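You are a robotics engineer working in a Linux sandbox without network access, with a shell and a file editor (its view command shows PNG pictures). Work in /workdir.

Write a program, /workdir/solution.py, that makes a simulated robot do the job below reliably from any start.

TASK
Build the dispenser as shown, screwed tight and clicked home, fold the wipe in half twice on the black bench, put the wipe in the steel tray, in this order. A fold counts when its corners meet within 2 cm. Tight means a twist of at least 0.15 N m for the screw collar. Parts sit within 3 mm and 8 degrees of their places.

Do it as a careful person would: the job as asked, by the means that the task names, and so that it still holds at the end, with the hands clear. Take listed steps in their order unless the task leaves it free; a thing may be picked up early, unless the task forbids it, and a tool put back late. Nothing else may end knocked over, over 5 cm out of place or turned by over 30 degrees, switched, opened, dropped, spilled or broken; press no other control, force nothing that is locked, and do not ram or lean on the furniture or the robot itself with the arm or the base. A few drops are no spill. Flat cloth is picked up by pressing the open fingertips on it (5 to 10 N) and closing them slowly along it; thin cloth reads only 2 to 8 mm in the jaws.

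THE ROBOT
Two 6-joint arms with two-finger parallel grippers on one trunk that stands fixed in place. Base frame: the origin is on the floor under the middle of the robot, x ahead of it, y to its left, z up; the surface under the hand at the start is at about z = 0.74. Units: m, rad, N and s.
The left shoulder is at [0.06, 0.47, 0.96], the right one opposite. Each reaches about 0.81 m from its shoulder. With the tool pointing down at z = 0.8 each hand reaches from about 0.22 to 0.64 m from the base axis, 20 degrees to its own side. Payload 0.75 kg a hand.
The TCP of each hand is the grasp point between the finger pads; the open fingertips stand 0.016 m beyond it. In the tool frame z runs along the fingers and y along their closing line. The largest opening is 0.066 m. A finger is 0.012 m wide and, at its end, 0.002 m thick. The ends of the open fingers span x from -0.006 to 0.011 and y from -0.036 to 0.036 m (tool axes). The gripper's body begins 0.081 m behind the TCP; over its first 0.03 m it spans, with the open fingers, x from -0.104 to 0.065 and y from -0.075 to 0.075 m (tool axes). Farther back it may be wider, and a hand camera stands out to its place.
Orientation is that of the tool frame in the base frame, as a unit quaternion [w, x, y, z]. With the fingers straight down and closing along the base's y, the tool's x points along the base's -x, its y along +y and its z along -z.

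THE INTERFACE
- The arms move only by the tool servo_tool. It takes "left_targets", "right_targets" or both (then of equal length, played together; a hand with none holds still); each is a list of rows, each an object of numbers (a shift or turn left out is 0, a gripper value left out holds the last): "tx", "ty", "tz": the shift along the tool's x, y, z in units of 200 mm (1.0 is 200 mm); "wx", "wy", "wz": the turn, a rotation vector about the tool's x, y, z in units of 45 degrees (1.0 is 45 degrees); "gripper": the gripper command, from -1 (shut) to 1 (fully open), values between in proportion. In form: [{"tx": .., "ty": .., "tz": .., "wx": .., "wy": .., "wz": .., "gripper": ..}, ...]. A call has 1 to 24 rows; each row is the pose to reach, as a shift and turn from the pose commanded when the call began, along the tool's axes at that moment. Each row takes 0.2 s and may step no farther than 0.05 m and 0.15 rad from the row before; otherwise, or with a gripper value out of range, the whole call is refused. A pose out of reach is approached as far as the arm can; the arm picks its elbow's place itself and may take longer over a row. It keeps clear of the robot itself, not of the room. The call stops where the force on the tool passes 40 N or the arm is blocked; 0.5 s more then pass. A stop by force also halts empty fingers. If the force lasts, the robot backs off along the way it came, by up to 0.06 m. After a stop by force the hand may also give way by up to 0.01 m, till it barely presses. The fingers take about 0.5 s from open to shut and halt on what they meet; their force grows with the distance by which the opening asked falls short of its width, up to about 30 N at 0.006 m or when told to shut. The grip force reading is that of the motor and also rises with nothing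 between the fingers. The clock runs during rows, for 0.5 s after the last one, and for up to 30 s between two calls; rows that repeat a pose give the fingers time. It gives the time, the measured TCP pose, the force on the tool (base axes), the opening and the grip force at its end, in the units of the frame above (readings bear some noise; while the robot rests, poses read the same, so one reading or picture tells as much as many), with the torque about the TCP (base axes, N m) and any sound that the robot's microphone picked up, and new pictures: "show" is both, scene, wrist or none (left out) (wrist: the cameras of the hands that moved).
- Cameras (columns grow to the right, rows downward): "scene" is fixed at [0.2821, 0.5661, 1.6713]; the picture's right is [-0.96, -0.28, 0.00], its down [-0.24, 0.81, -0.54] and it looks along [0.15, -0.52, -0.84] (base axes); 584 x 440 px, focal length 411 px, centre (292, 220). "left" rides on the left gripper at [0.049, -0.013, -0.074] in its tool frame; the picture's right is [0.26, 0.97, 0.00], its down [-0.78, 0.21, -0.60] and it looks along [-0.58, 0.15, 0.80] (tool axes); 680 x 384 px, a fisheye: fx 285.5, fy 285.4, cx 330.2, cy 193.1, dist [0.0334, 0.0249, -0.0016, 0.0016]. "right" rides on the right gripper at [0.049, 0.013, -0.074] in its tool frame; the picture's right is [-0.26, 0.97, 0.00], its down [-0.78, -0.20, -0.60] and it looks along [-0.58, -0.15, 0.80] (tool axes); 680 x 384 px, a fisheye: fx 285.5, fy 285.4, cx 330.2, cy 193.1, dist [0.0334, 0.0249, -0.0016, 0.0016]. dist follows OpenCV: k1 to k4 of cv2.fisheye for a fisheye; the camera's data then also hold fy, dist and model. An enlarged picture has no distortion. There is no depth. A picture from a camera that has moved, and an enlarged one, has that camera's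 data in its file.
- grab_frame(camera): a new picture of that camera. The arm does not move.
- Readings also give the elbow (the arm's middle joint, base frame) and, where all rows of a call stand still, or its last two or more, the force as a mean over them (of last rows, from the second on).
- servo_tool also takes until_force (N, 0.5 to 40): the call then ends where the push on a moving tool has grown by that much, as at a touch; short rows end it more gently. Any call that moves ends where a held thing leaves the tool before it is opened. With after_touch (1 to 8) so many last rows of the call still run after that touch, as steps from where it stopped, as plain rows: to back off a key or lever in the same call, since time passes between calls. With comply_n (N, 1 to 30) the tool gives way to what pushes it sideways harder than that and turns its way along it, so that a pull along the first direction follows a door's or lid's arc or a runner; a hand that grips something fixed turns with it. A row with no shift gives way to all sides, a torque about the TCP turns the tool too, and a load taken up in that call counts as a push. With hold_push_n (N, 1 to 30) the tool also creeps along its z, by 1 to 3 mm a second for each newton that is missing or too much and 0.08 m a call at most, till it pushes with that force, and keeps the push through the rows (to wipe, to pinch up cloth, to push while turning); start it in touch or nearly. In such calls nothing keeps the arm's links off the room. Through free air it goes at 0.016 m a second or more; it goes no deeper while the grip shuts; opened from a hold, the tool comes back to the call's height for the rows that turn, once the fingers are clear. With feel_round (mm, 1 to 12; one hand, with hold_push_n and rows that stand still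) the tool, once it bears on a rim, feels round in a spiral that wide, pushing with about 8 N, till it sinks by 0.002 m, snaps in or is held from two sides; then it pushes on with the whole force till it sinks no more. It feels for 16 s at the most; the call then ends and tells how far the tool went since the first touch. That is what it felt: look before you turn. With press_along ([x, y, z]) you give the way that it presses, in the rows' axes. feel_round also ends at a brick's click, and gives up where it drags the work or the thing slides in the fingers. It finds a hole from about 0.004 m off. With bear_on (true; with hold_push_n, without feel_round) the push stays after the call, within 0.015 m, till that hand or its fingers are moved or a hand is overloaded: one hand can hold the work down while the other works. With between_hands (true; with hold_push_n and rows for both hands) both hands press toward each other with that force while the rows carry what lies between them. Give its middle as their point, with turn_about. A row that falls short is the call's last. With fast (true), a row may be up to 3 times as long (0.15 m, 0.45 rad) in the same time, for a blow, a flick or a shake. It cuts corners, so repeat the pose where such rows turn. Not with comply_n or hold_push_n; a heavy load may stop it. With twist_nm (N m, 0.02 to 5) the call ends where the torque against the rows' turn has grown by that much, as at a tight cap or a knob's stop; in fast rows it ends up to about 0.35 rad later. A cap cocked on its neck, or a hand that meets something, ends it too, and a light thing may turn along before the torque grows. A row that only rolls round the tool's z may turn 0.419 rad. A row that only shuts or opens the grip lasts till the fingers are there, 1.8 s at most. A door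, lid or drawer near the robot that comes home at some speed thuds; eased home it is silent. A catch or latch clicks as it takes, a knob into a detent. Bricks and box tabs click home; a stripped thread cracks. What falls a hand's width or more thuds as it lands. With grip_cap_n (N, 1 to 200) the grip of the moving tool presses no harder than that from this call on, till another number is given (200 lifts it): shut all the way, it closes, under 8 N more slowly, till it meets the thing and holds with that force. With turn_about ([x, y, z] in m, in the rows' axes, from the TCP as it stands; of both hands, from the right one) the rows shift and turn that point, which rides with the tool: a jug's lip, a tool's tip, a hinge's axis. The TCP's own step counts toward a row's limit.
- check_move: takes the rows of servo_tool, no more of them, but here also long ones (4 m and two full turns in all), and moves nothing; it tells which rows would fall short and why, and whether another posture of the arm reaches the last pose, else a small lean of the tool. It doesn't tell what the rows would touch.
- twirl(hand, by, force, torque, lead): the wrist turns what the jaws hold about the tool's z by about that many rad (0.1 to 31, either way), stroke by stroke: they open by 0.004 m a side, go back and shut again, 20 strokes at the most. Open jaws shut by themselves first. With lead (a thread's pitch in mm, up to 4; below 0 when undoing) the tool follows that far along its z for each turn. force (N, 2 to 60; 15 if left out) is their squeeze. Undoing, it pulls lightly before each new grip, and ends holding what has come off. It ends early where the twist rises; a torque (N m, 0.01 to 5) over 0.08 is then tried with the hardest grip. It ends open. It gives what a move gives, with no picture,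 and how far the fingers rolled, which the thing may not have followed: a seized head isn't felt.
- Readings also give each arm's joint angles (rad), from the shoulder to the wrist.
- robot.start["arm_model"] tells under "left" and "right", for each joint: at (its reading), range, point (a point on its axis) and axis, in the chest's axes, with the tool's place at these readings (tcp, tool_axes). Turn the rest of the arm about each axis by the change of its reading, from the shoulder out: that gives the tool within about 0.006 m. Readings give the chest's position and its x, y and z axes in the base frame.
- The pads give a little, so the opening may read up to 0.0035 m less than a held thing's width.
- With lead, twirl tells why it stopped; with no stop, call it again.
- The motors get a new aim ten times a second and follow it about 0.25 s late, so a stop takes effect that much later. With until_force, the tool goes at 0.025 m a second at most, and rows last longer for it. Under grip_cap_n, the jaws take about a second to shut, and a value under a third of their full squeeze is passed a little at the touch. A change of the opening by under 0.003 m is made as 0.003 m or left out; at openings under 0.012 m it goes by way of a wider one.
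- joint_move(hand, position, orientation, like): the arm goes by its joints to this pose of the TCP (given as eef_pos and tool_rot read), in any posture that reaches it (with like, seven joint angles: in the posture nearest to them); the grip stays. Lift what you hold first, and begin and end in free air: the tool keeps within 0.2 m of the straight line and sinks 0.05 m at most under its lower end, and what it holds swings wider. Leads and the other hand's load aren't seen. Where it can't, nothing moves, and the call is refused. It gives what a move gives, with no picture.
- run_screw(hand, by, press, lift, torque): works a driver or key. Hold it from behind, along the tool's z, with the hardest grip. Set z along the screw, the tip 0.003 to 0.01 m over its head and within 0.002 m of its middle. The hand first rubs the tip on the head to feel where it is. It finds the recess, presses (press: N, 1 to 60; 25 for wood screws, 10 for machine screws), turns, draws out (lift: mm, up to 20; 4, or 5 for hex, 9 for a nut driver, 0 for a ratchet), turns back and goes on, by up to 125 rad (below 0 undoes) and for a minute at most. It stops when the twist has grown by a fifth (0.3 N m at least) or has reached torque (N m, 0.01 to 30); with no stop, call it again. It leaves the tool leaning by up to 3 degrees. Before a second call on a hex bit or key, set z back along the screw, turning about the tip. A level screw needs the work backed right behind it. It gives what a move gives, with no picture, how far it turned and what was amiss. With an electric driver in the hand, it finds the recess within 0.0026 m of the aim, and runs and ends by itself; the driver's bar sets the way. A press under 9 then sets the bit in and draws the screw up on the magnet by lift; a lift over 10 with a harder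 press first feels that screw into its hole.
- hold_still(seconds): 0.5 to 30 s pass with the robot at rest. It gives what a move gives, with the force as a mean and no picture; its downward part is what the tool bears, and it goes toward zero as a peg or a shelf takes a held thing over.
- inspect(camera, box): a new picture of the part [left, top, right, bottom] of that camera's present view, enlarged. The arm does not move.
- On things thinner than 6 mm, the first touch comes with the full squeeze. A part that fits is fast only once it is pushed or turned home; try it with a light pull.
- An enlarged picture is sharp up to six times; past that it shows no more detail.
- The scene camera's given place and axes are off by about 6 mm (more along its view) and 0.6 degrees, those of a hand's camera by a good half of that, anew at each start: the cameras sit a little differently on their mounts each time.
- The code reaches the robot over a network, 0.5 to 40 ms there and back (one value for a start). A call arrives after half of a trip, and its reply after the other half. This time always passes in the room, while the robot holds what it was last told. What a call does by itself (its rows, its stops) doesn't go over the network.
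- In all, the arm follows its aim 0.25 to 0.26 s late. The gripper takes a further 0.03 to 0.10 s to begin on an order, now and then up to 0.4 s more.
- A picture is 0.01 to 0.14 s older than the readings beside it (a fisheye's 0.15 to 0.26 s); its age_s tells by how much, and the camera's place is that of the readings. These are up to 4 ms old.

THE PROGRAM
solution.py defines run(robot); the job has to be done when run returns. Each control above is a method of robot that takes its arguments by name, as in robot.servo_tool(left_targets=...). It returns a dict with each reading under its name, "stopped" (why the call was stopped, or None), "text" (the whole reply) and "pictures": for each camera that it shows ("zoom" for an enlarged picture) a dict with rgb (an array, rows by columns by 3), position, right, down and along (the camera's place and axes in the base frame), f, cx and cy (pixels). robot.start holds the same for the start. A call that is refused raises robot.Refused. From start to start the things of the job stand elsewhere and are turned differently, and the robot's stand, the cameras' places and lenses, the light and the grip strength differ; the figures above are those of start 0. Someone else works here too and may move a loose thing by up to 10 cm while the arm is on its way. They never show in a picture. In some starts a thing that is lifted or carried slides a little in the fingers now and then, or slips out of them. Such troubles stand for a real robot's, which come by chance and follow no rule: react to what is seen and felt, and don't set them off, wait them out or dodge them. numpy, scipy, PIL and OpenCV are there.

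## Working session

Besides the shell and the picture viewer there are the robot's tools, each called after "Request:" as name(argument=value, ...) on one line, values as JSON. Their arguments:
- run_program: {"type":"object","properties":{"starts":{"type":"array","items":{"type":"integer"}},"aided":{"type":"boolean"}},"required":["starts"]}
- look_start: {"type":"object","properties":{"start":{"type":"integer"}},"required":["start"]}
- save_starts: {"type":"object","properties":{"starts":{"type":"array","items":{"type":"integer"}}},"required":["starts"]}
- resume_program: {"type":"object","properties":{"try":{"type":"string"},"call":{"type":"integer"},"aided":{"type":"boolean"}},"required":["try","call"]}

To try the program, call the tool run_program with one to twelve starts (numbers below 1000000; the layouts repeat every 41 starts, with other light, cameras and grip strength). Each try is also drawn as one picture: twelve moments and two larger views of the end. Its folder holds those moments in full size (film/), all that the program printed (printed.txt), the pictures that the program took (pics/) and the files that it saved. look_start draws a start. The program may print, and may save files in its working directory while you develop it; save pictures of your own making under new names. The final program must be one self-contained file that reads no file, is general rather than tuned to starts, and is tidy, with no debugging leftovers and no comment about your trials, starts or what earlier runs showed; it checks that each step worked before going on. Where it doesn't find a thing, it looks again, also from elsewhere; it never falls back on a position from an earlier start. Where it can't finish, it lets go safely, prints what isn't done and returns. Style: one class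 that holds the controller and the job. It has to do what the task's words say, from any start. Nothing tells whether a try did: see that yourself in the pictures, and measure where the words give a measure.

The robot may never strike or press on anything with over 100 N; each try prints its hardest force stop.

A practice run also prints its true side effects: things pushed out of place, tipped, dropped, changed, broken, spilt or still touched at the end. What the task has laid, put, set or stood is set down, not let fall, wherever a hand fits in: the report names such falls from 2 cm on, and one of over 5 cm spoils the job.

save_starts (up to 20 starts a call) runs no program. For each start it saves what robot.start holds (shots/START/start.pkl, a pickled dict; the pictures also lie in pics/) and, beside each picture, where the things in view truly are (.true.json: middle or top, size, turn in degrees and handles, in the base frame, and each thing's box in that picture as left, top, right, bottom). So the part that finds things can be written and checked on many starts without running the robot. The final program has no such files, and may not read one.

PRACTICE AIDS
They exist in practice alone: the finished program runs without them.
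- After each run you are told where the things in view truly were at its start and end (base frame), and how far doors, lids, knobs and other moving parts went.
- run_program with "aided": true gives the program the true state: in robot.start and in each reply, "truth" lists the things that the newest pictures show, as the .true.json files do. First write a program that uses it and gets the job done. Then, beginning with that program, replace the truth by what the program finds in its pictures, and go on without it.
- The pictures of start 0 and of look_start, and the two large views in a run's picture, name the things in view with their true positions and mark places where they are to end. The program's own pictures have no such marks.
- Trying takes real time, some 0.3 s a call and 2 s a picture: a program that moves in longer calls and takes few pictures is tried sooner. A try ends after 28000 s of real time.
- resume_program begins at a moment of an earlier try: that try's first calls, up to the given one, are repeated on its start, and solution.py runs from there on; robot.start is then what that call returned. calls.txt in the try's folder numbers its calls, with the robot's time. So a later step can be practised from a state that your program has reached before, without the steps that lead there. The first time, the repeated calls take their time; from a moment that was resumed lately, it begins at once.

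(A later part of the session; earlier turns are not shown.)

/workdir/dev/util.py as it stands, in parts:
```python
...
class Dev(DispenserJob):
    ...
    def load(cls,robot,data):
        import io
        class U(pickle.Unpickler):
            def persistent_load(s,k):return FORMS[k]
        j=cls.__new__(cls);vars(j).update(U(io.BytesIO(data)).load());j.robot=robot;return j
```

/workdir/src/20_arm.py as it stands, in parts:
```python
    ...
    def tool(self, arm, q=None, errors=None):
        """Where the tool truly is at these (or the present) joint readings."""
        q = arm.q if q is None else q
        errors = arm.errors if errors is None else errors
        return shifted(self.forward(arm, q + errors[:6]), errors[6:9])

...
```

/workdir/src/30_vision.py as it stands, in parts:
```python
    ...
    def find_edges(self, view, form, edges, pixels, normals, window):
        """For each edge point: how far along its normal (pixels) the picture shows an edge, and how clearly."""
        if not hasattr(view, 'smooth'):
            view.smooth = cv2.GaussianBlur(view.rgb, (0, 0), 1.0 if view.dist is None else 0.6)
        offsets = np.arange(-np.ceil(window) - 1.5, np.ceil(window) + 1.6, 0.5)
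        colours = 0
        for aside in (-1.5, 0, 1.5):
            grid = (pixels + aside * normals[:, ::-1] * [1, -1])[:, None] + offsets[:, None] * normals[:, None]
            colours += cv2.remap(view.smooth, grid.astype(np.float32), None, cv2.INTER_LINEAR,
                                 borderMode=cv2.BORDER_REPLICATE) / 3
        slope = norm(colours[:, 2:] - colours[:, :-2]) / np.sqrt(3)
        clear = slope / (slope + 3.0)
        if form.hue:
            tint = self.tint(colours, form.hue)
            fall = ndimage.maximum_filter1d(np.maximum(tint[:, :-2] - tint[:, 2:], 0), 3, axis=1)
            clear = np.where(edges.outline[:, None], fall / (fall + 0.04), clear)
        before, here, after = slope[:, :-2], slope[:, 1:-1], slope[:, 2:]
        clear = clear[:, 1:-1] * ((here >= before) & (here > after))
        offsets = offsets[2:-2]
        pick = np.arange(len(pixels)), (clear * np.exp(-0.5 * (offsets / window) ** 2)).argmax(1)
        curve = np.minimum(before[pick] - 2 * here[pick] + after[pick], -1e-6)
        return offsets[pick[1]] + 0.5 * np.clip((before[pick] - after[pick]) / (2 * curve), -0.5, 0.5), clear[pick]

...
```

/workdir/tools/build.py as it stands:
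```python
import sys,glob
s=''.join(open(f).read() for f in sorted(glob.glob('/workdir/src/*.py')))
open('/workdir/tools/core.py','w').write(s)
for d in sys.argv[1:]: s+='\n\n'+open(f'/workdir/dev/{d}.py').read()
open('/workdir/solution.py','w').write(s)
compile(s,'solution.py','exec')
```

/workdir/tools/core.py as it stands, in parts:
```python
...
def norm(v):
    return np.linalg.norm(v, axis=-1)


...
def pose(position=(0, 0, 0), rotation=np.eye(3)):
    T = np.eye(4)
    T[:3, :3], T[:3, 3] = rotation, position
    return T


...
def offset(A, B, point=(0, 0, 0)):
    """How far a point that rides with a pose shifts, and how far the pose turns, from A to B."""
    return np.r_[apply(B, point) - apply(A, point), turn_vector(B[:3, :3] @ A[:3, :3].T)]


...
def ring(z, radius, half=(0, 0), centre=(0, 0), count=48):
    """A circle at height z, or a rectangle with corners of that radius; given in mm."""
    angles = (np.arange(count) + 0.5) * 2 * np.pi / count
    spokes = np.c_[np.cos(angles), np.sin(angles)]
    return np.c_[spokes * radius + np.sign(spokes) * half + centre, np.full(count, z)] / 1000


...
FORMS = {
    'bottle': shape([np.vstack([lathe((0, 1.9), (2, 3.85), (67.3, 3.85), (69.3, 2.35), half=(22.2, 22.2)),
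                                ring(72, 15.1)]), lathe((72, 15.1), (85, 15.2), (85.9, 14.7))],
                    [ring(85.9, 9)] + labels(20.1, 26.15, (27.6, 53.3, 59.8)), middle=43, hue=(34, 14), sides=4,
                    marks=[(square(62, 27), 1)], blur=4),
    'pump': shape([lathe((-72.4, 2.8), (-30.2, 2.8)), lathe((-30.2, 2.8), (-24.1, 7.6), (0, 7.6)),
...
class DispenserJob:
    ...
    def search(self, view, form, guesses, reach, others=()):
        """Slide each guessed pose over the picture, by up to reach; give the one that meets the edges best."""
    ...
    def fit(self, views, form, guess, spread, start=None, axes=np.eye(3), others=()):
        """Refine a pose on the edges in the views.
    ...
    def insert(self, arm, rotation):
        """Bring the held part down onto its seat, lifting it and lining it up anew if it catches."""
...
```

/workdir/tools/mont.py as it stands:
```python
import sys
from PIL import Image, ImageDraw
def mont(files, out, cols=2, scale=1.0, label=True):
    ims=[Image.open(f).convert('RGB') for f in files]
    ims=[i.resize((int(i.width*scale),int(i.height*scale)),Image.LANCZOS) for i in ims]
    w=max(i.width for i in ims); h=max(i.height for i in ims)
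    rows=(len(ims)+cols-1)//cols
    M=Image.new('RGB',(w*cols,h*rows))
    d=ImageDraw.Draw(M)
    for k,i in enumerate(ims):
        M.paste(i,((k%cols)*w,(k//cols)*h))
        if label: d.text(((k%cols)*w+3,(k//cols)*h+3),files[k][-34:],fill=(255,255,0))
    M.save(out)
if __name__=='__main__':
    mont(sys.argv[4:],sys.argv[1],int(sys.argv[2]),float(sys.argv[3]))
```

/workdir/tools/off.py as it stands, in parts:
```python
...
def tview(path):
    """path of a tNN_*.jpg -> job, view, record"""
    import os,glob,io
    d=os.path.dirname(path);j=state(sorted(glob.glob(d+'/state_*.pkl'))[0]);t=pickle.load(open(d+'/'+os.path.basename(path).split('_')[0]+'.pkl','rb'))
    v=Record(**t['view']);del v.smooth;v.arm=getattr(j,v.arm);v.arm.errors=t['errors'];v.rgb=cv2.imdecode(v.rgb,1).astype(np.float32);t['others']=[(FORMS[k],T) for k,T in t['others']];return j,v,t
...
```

```bash
cd /workdir && cat > tmp/e6.py <<'E'
import pickle,numpy as np,cv2,glob,sys
ims=[]
for name in('bottle','collar','sleeve','dish','cover'):
  col=[]
  for ref in('az','cam'):
    im=np.full((300,300,3),255,np.uint8)
    for r in(1,2,3):cv2.circle(im,(150,150),r*50,(220,220,220))
    cv2.putText(im,name+' '+ref,(2,12),0,0.45,(0,0,0));n=[]
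    for i,f in enumerate(sorted(glob.glob(f'runs/{sys.argv[1]}_*/pecks.pkl'))):
        for r in pickle.load(open(f,'rb')):
            if r['name']==name:
                e=r['e']+r['before']+r['slant']*r['before'][2];a=r[ref];p=np.array([[np.cos(a),np.sin(a)],[np.sin(a),-np.cos(a)]])@e[:2]
                cv2.putText(im,str(i),tuple((p*5e4+[146,154]).astype(int).tolist()),0,0.45,(0,160,0) if r['ok'] else (0,0,255) if r['after'][1]<0.0025 else (255,0,0),1,cv2.LINE_AA);n.append((r['ok'],round(r['after'][1]*1e3,1),round(r['tilt'],2)))
    col.append(im)
  ims.append(np.vstack(col));print(name,np.mean([x[0] for x in n]),' '.join('%.1f'%x[1]+('' if x[2]<0.03 else '(%.2f)'%x[2]) for x in sorted(n,key=lambda x:x[1])))
cv2.imwrite('tmp/a.png',np.hstack(ims))
E
python tmp/e6.py 017; grep -h "sight sleeve" runs/017_start51/log.txt | cut -c1-150
```

```text
bottle 0.9666666666666667 -2.3 3.9 4.0 4.1 4.1 4.2 4.2 4.3 4.4 4.4 4.4 4.4 4.5 4.5 4.7 4.7 4.8 4.9 5.0(0.03) 5.4 5.5(0.03) 5.9 6.0 6.1(0.03) 6.2(0.03) 6.2 6.3 6.5 6.5 7.1
collar 0.6333333333333333 -1.9 -1.9 -1.7 -1.7 -1.6 -1.2 -1.1 0.3 0.3 0.5 0.6 3.7 3.9 4.0 4.2 4.3 4.4 4.5 4.9 5.0 5.2(0.03) 5.2 5.5 6.0 6.1 6.1(0.03) 6.4 6.5(0.03) 7.1 7.8
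sleeve 0.8333333333333334 -0.8 -0.2 0.5 0.8 1.2 4.0 4.1 4.2 4.2 4.2 4.3 4.4 4.4 4.8 4.8(0.03) 4.8 4.9 4.9 5.0 5.0 5.0 5.1 5.3 5.3 5.3 5.6 5.6(0.03) 5.7 5.8(0.03) 6.1(0.03)
dish 0.6666666666666666 -1.6 -1.1 -0.1 0.5 0.7 0.9 0.9 1.1 1.1 1.8 2.8(0.03) 4.1 4.2 4.2 4.3 4.4 4.7 4.7 4.7 4.7 4.7 4.7 4.7 4.9 4.9 5.3 5.6 5.7 5.7 5.8
cover 0.36 -3.3 -3.0 -1.3 -0.9 -0.7 -0.6 -0.6 -0.6 -0.5 -0.5 -0.4 -0.4 -0.3 -0.3 -0.3 -0.3 -0.2 -0.1 -0.1 -0.1 -0.1 -0.1 -0.1 0.0 0.0 0.1 0.1 0.1 0.1 0.2 0.6 1.3 2.7 3.3(0.03) 4.1(0.03) 4.1(0.03) 4.3 4.5(0.04) 4.5 4.6(0.03) 4.6 4.8(0.03) 4.8(0.03) 4.8 4.8 5.0(0.03) 5.0 5.0 5.2 5.5
397 598s sight sleeve sup 1.00 n 290 [ 0.3  0.6 -1.2 -3.2 -0.7  5.8] at [0.688 0.436 0.751] #65
579 812s sight sleeve sup 0.37 n 308 [ -0.9   3.2   4.6 -39.4  44.6   3.6] at [0.416 0.299 0.852] #99
593 837s sight sleeve sup 0.12 n 290 [ 5.1 -6.8  1.2 -0.1  1.2 -9.6] at [0.464 0.284 0.754] #101
```

View /workdir/tmp/a.png

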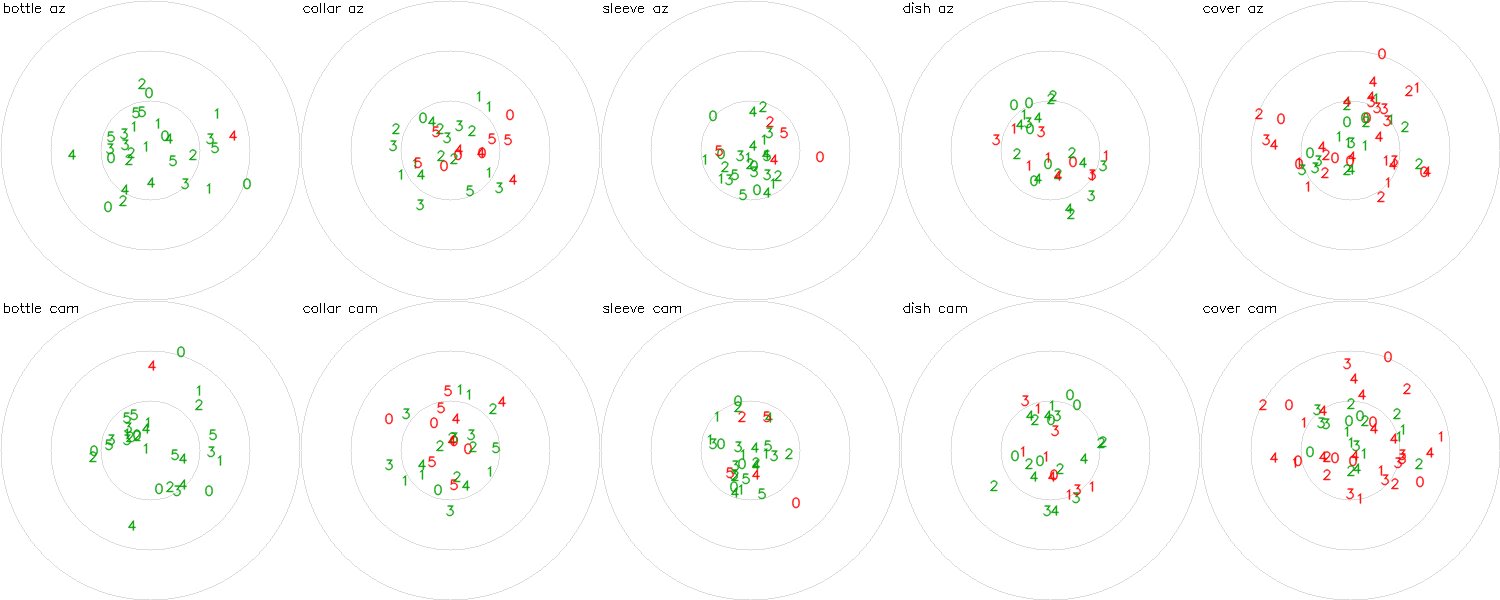

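```bash
cd /workdir && for s in runs/01[37]_*; do grep -B1 "TRUTH.* done" $s/log.txt | grep sight | awk '{printf "%s %s/%s z%s  ", substr($4,1,3),$6,$8,$(NF-1)}'; echo; done; for s in runs/017_*; do sed -n '/plan bottle/,$p' $s/log.txt | awk '/ plan /{printf " %s:",substr($4,1,3)} /entered/{printf ($4>2.5?"o":"x")} /tighten/{printf "T%.2f",$NF} / press top/{printf "t"} / press 1/{printf "p"} /snap/{printf "!"}'; echo; done; python tools/mont.py tmp/a.png 4 0.5 runs/017_start51/t99_*.jpg $(for s in 1 5 13; do ls -t runs/017_start$s/*sight_sleeve.jpg | sort -V | tail -1; done)
```

```text
bot 0.71/315 z0.787]  
bot 0.65/298 z0.787]  pum 0.93/81 z0.813]  col 0.80/309 z0.835]  sle 0.42/307 z0.848]  dis 0.90/477 z0.878]  cov 0.87/145 z0.886]  
bot 0.78/302 z0.788]  pum 0.65/106 z0.814]  col 0.78/310 z0.835]  sle 0.63/280 z0.848]  dis 0.94/476 z0.878]  
bot 0.65/313 z0.786]  pum 0.71/99 z0.813]  col 0.81/295 z0.835]  sle 0.55/296 z0.848]  dis 0.92/477 z0.878]  cov 0.35/144 z0.888]  
bot 0.80/246 z0.786]  pum 0.96/81 z0.813]  col 0.86/303 z0.834]  sle 0.53/305 z0.848]  dis 0.90/477 z0.878]  cov 0.91/144 z0.885]  

bot 0.79/308 z0.787]  pum 0.95/80 z0.813]  col 0.83/307 z0.834]  sle 0.48/302 z0.848]  dis 0.88/477 z0.878]  cov 0.88/144 z0.884]  
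bot 0.74/295 z0.787]  pum 0.72/103 z0.813]  col 0.75/310 z0.834]  sle 0.63/306 z0.848]  dis 0.93/477 z0.878]  
bot 0.73/246 z0.786]  pum 0.87/85 z0.813]  
bot 0.74/315 z0.788]  pum 0.98/81 z0.814]  col 0.84/304 z0.835]  sle 0.43/298 z0.849]  dis 0.88/477 z0.878]  cov 0.94/144 z0.885]  
bot 0.67/300 z0.787]  pum 0.75/93 z0.813]  col 0.84/303 z0.834]  sle 0.42/305 z]  dis 0.88/477 z0.878]  cov 0.85/144 z0.885]  
bot 0.77/314 z0.785]  pum 0.94/78 z0.813]  col 0.85/307 z0.834]  sle 0.37/306 z0.853]  dis 0.96/477 z0.877]  cov 0.94/144 z0.884]  
bot 0.71/314 z0.786]  pum 0.98/81 z0.814]  col 0.80/310 z0.835]  sle 0.59/302 z0.848]  dis 0.90/477 z0.878]  cov 0.84/144 z0.885]  
bot 0.84/297 z0.787]  pum 0.73/106 z0.813]  col 0.79/310 z0.835]  sle 0.64/285 z0.848]  dis 0.95/476 z0.878]  cov 0.99/144 z0.885]  
bot 0.86/310 z0.787]  pum 0.84/85 z0.814]  col 0.83/310 z0.835]  sle 0.60/304 z0.848]  dis 0.90/477 z0.878]  cov 0.92/144 z0.885]  
bot 0.75/282 z0.787]  pum 0.73/99 z0.813]  col 0.75/310 z0.834]  sle 0.64/300 z0.848]  dis 0.93/477 z0.877]  cov 0.91/144 z0.885]  
bot 0.78/298 z0.787]  pum 0.90/83 z0.813]  col 0.86/307 z0.835]  sle 0.63/304 z0.848]  dis 0.92/477 z0.878]  cov 0.88/144 z0.885]  
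bot 0.75/315 z0.787]  pum 1.00/81 z0.813]  col 0.85/310 z0.834]  sle 0.37/308 z0.852]  
 bot:oooooo pum: pum:o col: col:xxoxxxoT0.55 sle:xooooo dis:ooxoooop!p cov:xxxoxxxxooxxxxoxop!p
 bot:oooooo pum:o col:ooooooT0.44 sle:oooooo dis:xxxxxoop!p cov:xxxoxxooooop!p
 bot:oooooo pum:o col:ooooooT0.57 sle:oxoooo dis:ooooooop!p cov:oxooxxoxoxxxxxxooxop!p
 bot:oooooo pum:o col:ooooooT0.36T0.56 sle:oooooo dis:oxoxxoop!p cov:xooxxxxoxoxo!p
 bot:ooxooo pum:o col:oxoxxxxoT0.56 sle:xooooo dis:xoooooopp!t cov:xxxxxxxoxxxxxxxxxop!p
 bot:oooooo pum:o col:xxxoxxxxxxxxoT0.44 sle:oxooxxxxxxxxo sle:
```

View /workdir/tmp/a.png

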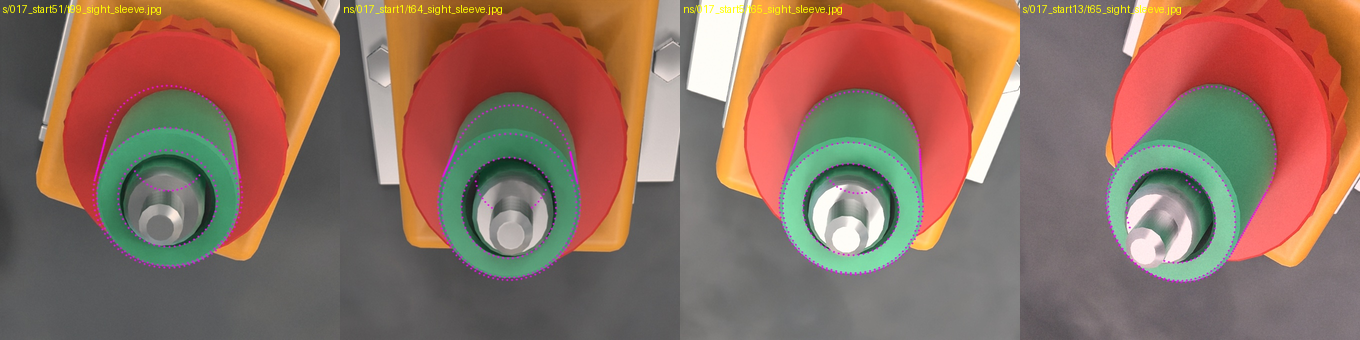

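```bash
cd /workdir && export OMP_NUM_THREADS=1 OPENBLAS_NUM_THREADS=1 && cat > tmp/e7.py <<'E'
import sys,glob,re;sys.path.insert(0,'tools')
from off import *
F=FORMS['sleeve'];mk=lambda lines:Record(**{**vars(F),'lines':lines,'sunk':[]})
for d in sorted(glob.glob('runs/01[37]_*')):
    fs=sorted(glob.glob(d+'/t*sight_sleeve.jpg'),key=lambda f:int(re.search(r'/t(\d+)',f)[1]))
    if not fs:continue
    for f in fs:
        j,v,t=tview(f)
        if t['guess'][2,3]<0.8:continue
        o=[]
        for form in(mk([]),mk([ring(25.1,7.4)]),mk([ring(25.1,7.4),ring(25.1,10.55)])):
            st=j.search(v,form,[t['guess']],0.012,t['others']);r=j.fit([v],form,t['guess'],(0.01,0.01,0.004,0.05,0.05,0.1),st,others=t['others'])
            o.append('%.2f z%.1f t%.2f'%(r.support,(r.pose-t['guess'])[2,3]*1e3,np.arccos(r.pose[2,2])))
        print(f[5:16],' | '.join(o))
E
python tmp/e7.py; sed -n '/plan collar/,$p' runs/017_start51/log.txt | grep "entered\|sight stem" | sed 's/^[0-9]* [0-9]*s//; s/  */ /g' | awk '/stem/{s=$4" "$7" "$8" "$9" "$10} /entered/{print $0, "| stem", s}' | head -30
```

```text
013_start11 0.40 z-3.2 t0.06 | 0.44 z-8.8 t0.03 | 0.45 z2.9 t0.11
013_start13 0.45 z-0.2 t0.06 | 0.48 z0.7 t0.00 | 0.65 z0.5 t0.02
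013_start14 0.43 z-3.2 t0.06 | 0.53 z-2.5 t0.08 | 0.59 z0.4 t0.02
013_start16 0.20 z-2.3 t0.02 | 0.41 z0.1 t0.09 | 0.57 z0.5 t0.08
013_start43 0.36 z-4.6 t0.06 | 0.27 z0.2 t0.02 | 0.43 z3.6 t0.06
013_start47 0.47 z-2.6 t0.10 | 0.54 z-0.0 t0.06 | 0.60 z0.5 t0.06
013_start51 0.48 z-3.1 t0.09 | 0.50 z-1.3 t0.08 | 0.55 z-0.1 t0.09
013_start53 0.32 z-3.2 t0.13 | 0.42 z-2.6 t0.10 | 0.34 z3.4 t0.12
013_start8/ 0.42 z-3.1 t0.10 | 0.56 z-1.8 t0.08 | 0.39 z2.6 t0.13
017_start1/ 0.40 z-2.3 t0.08 | 0.59 z-1.3 t0.08 | 0.55 z0.4 t0.08
017_start13 0.43 z-3.3 t0.02 | 0.45 z0.4 t0.01 | 0.62 z0.4 t0.02
017_start19 0.51 z-2.4 t0.09 | 0.55 z-1.5 t0.07 | 0.61 z-0.3 t0.08
017_start47 0.39 z-2.2 t0.06 | 0.52 z-0.3 t0.04 | 0.61 z0.0 t0.06
017_start5/ 0.48 z-3.2 t0.08 | 0.54 z-0.1 t0.04 | 0.63 z0.4 t0.05
017_start51 0.49 z-5.2 t0.06 | 0.53 z-2.3 t0.09 | 0.41 z1.6 t0.14
 entered 0.2507 [-0. 0.2 0. ] [ 0.2 -0.2 0. ] 3.6000 | stem 0.89 [ 0.3 0.3 1.6
 entered -1.0551 [ 0.2 -0.2 0. ] [-0.2 -0.5 0. ] 2.6000 | stem 0.90 [-0.6 -0. 0.4 1.4
 entered 0.5292 [0.3 0. 0. ] [ 1.1 -0.9 0. ] 5.0000 | stem 0.88 [ 0.5 0.2 1.8
 entered 6.1249 [-0.1 -0.3 0. ] [-1.3 0.1 0. ] 0.1000 | stem 0.85 [-0. 0.2 1.8 -7.
 entered 0.6161 [ 0.3 -0.4 0. ] [ 1. -1. 0.] 6.1000 | stem 0.89 [-0.5 1.7 1.7 -5.4
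 entered 0.1125 [0.4 0. 0. ] [ 0.4 -0.7 0. ] 3.9000 | stem 0.88 [ 0.2 -0.1 1.
 entered -0.3621 [ 0.6 -0.6 0. ] [ 1.2 -0.9 0. ] 4.0000 | stem 0.85 [ 0.2 0. 0.8
 entered 0.6813 [ 0.4 -0.6 0. ] [ 0.5 -1.1 0. ] 2.5000 | stem 0.89 [ 0.4 0.6 1.8
 entered 0.7245 [0.2 0.2 0. ] [ 0.2 -0.1 0. ] 4.4000 | stem 0.89 [ 0.1 0.4 1.6
 entered -0.0227 [-0.4 0.4 0. ] [-1. 0.1 0. ] 1.8000 | stem 0.86 [-0.2 -0. 0.9 -7.2
 entered 0.2351 [0.2 0.1 0. ] [ 0.4 -0.7 0. ] 4.4000 | stem 0.90 [-0.2 0. 0.9 -3.5
 entered 0.5255 [-0.3 -0.1 0. ] [ 1. -1.3 0. ] 3.5000 | stem 0.87 [-0.2 0.3 1.3 -4.2
 entered 4.2624 [-0. 0.3 0. ] [0.5 0.6 0. ] -2.0000 | stem 0.87 [ 0.3 -0.4 0.6
 entered 4.1315 [-0.2 -0.4 0. ] [-1. 1. 0.] -1.1000 | stem 0.98 [ -0.7 1. 0.1
 entered 0.8151 [-0.4 0.2 0. ] [ 1.1 -1.3 0. ] 4.8000 | stem 0.98 [ 0.2 1.2 0.7
 entered 4.1660 [-0.2 -0.5 0. ] [-0.4 0.1 0. ] -2.3000 | stem 0.95 [-0.1 -0.7 0.1 2.1
 entered 5.6039 [-0.1 0.1 0. ] [-0.6 -0.2 0. ] -1.6000 | stem 0.97 [-0.9 0.8 -0.1 3.2
 entered 0.4917 [0.8 0.5 0. ] [ 1.5 -0.1 0. ] 3.3000 | stem 0.97 [ -0.7 0. 0.5
 entered 0.7513 [ 0.1 -0.1 0. ] [0.5 0. 0. ] 2.1000 | stem 0.98 [-0.1 0.4 0.6 3.6
 entered 0.3338 [1. 0.7 0. ] [ 2.5 -0.8 0. ] 2.4000 | stem 0.97 [ 0.1 -0.4 0.3
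 entered 0.9142 [ 0.4 -0.2 0. ] [ 2.7 -2. 0. ] 1.8000 | stem 0.96 [ 1. -0.2 0.8
 entered 0.1970 [-0.5 -0. 0. ] [-2. -0.5 0. ] 0.7000 | stem 0.86 [ 0.3 -0.5 0.3
 entered 0.3784 [ 0. -0.1 0. ] [ 0. -1.3 0. ] 2.9000 | stem 0.97 [ -0.6 0. 0.2
 entered 0.6807 [-0.1 0.4 0. ] [0.8 0.1 0. ] 3.4000 | stem 0.91 [ 0.5 -0. 0.4
 entered 0.5090 [-0.1 0.5 0. ] [ 1. -0. 0.] 3.6000 | stem 0.92 [ 0.3 -0. 0.2
 entered 4.1448 [ 0.7 -0.2 0. ] [1.2 0.4 0. ] 0.0000 | stem 0.93 [ 0.1 -0.2 -0.2
```

```bash
cd /workdir && export OMP_NUM_THREADS=1 OPENBLAS_NUM_THREADS=1 && python - <<'E'
import pickle,numpy as np,glob
np.set_printoptions(precision=2,suppress=True)
R=[r for f in sorted(glob.glob('runs/017_*/pecks.pkl')) for r in pickle.load(open(f,'rb'))]
for name in('bottle','collar','sleeve','dish','cover'):
    for ok in(True,False):
        rs=[r for r in R if r['name']==name and r['ok']==ok];M=lambda a:np.array([[np.cos(a),np.sin(a),0],[-np.sin(a),np.cos(a),0]])
        b=np.array([M(r['az'])@(r['before']+r['slant']*r['before'][2]) for r in rs])*1e3;e=np.array([M(r['az'])@r['e'] for r in rs])*1e3;a=np.array([M(r['az'])@r['after'][0] for r in rs])*1e3
        print(name,ok,len(rs),'aim',(e+b).mean(0),'drift',(a-b).mean(0),(a-b).std(0))
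E
sed -i 's/for form in(mk(\[\]),mk(\[ring(25.1,7.4)\]),mk(\[ring(25.1,7.4),ring(25.1,10.55)\])):/for form in(F,Record(**{**vars(F),"hue":None}),mk([ring(25.1,7.4),ring(25.1,10.55)]),Record(**{**vars(mk([ring(25.1,7.4),ring(25.1,10.55)])),"hue":None})):/' tmp/e7.py; sed -i 's/maximum_filter1d(np.maximum(tint\[:, :-2\] - tint\[:, 2:\], 0), 3, axis=1)/maximum_filter1d(np.maximum(tint[:, :-2] - tint[:, 2:], 0), 7, axis=1)/' src/30_vision.py; python tools/build.py; python tmp/e7.py
```

```text
bottle True 29 aim [0.03 0.01] drift [0.01 0.29] [0.67 0.78]
bottle False 1 aim [1.64 0.27] drift [1.21 0.11] [0. 0.]
collar True 19 aim [-0.12  0.01] drift [-0.21  0.01] [0.96 0.38]
collar False 11 aim [ 0.45 -0.  ] drift [0.89 0.02] [0.58 0.34]
sleeve True 25 aim [-0.04 -0.22] drift [-0.35  0.11] [0.78 0.41]
sleeve False 5 aim [0.46 0.1 ] drift [ 1.77 -0.04] [0.55 0.4 ]
dish True 20 aim [-0.04  0.02] drift [-0.01 -0.07] [0.73 0.46]
dish False 10 aim [ 0.09 -0.15] drift [1.06 0.03] [1.01 0.59]
cover True 18 aim [0.06 0.17] drift [0.35 0.15] [0.95 0.35]
cover False 32 aim [0.08 0.24] drift [ 1.11 -0.  ] [1.05 0.56]
013_start11 0.67 z0.2 t0.08 | 0.86 z0.5 t0.00 | 0.67 z0.3 t0.08 | 0.90 z0.5 t0.00
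013_start13 0.69 z0.5 t0.02 | 0.98 z0.6 t0.00 | 0.70 z0.5 t0.02 | 0.97 z0.6 t0.00
013_start14 0.66 z0.4 t0.02 | 0.91 z0.7 t0.00 | 0.64 z0.5 t0.01 | 0.93 z0.7 t0.00
013_start16 0.64 z0.4 t0.03 | 0.90 z0.7 t0.00 | 0.64 z0.4 t0.02 | 0.92 z0.7 t0.00
013_start43 0.63 z0.2 t0.03 | 0.83 z0.5 t0.00 | 0.56 z0.5 t0.13 | 0.86 z0.5 t0.00
013_start47 0.74 z0.4 t0.05 | 0.95 z0.5 t0.01 | 0.67 z0.3 t0.03 | 0.97 z0.5 t0.01
013_start51 0.62 z0.6 t0.09 | 0.84 z1.1 t0.01 | 0.65 z0.2 t0.09 | 0.88 z1.1 t0.01
013_start53 0.72 z0.3 t0.15 | 0.89 z0.8 t0.00 | 0.71 z0.2 t0.15 | 0.91 z0.8 t0.00
013_start8/ 0.68 z-0.7 t0.10 | 0.88 z0.3 t0.01 | 0.69 z-0.6 t0.10 | 0.91 z0.3 t0.01
017_start1/ 0.64 z0.5 t0.09 | 0.90 z0.7 t0.00 | 0.70 z0.4 t0.10 | 0.92 z0.7 t0.00
017_start13 0.69 z0.4 t0.02 | 0.98 z0.5 t0.00 | 0.68 z0.4 t0.02 | 0.98 z0.5 t0.00
017_start19 0.64 z0.5 t0.07 | 0.88 z0.9 t0.01 | 0.64 z0.4 t0.07 | 0.90 z0.9 t0.01
017_start47 0.65 z0.2 t0.01 | 0.90 z0.3 t0.01 | 0.65 z0.2 t0.01 | 0.93 z0.3 t0.01
017_start5/ 0.70 z0.3 t0.03 | 0.91 z0.5 t0.01 | 0.70 z0.3 t0.03 | 0.94 z0.5 t0.01
017_start51 0.63 z-0.3 t0.11 | 0.84 z0.4 t0.01 | 0.61 z-0.1 t0.11 | 0.87 z0.4 t0.01
```

```bash
cd /workdir && export OMP_NUM_THREADS=1 OPENBLAS_NUM_THREADS=1 && cat > tmp/e8.py <<'E'
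import sys,glob,re;sys.path.insert(0,'tools')
from off import *
np.set_printoptions(precision=2)
for kind in('held','sight'):
 for name in('bottle','collar','sleeve','cover'):
  rows=[]
  for d in sorted(glob.glob('runs/01[37]_*')):
    for f in sorted(glob.glob(d+f'/t*{kind}_{name}.jpg'),key=lambda f:int(re.search(r'/t(\d+)',f)[1]))[:3]:
        j,v,t=tview(f);F=FORMS[name];o=[]
        if t['fit']['support']<0.45:continue
        for form in(F,Record(**{**vars(F),"hue":None})):
            if kind=='held':o.append(j.fit([v],form,t['guess'],(0.004,0.002,0.004,0.05,0.15,0.1),t['fit']['pose'],j.tool(v.arm,v.q)[:3,:3]))
            else:o.append(j.fit([v],form,t['guess'],(0.01,0.01,0.002,0.03,0.03,0.1),j.search(v,F,[t['guess']],0.012,t['others']),others=t['others']))
        e=offset(o[0].pose,o[1].pose);rows.append([o[0].support,o[1].support,norm(e[:2])*1e3,e[2]*1e3,np.arccos(o[0].pose[2,2]),np.arccos(o[1].pose[2,2])])
  r=np.array(rows);print(kind,name,len(r),'mean',r.mean(0),'min',r.min(0)[:2],'max',abs(r).max(0)[2:])
E
python tmp/e8.py
```

```text
held bottle 37 mean [0.83 0.85 0.22 0.01 0.01 0.01] min [0.7  0.73] max [1.55 0.25 0.05 0.05]
held collar 33 mean [ 0.89  0.89  0.07 -0.04  0.01  0.01] min [0.65 0.8 ] max [0.91 0.43 0.04 0.04]
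held sleeve 32 mean [ 0.94  0.97  0.01 -0.    0.01  0.01] min [0.82 0.89] max [0.03 0.06 0.1  0.1 ]
held cover 37 mean [0.96 0.99 0.04 0.03 0.02 0.02] min [0.82 0.92] max [0.52 0.41 0.1  0.1 ]
sight bottle 49 mean [ 0.76  0.78  0.25 -0.01  0.01  0.01] min [0.57 0.62] max [3.28 0.58 0.02 0.02]
sight collar 45 mean [ 0.84  0.85  0.18 -0.17  0.01  0.02] min [0.65 0.64] max [1.79 1.76 0.04 0.05]
sight sleeve 25 mean [0.85 0.96 0.43 0.   0.02 0.  ] min [0.61 0.83] max [2.17 0.51 0.08 0.01]
sight cover 26 mean [1.   1.   0.02 0.01 0.01 0.01] min [0.97 0.96] max [0.11 0.15 0.03 0.03]
```

```bash
cd /workdir && ls && wc -l src/*.py dev/*.py tools/*.py
```

```text
dev
pics
runs
shots
solution.py
src
start0
tmp
tools
   103 src/00_head.py
    72 src/05_shapes.py
    79 src/06_parts.py
    34 src/10_class.py
   224 src/20_arm.py
   226 src/30_vision.py
   199 src/40_survey.py
   101 src/50_plan.py
   466 src/60_build.py
     6 dev/asm1.py
    53 dev/cloth1.py
    15 dev/fine1.py
    15 dev/fine2.py
    27 dev/grip1.py
    19 dev/peck1.py
    15 dev/survey0.py
    55 dev/util.py
    86 tools/ba.py
     6 tools/build.py
  1504 tools/core.py
     9 tools/ed.py
    29 tools/kin.py
    15 tools/lay.py
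    17 tools/models.py
    15 tools/mont.py
    34 tools/off.py
  3424 total
```

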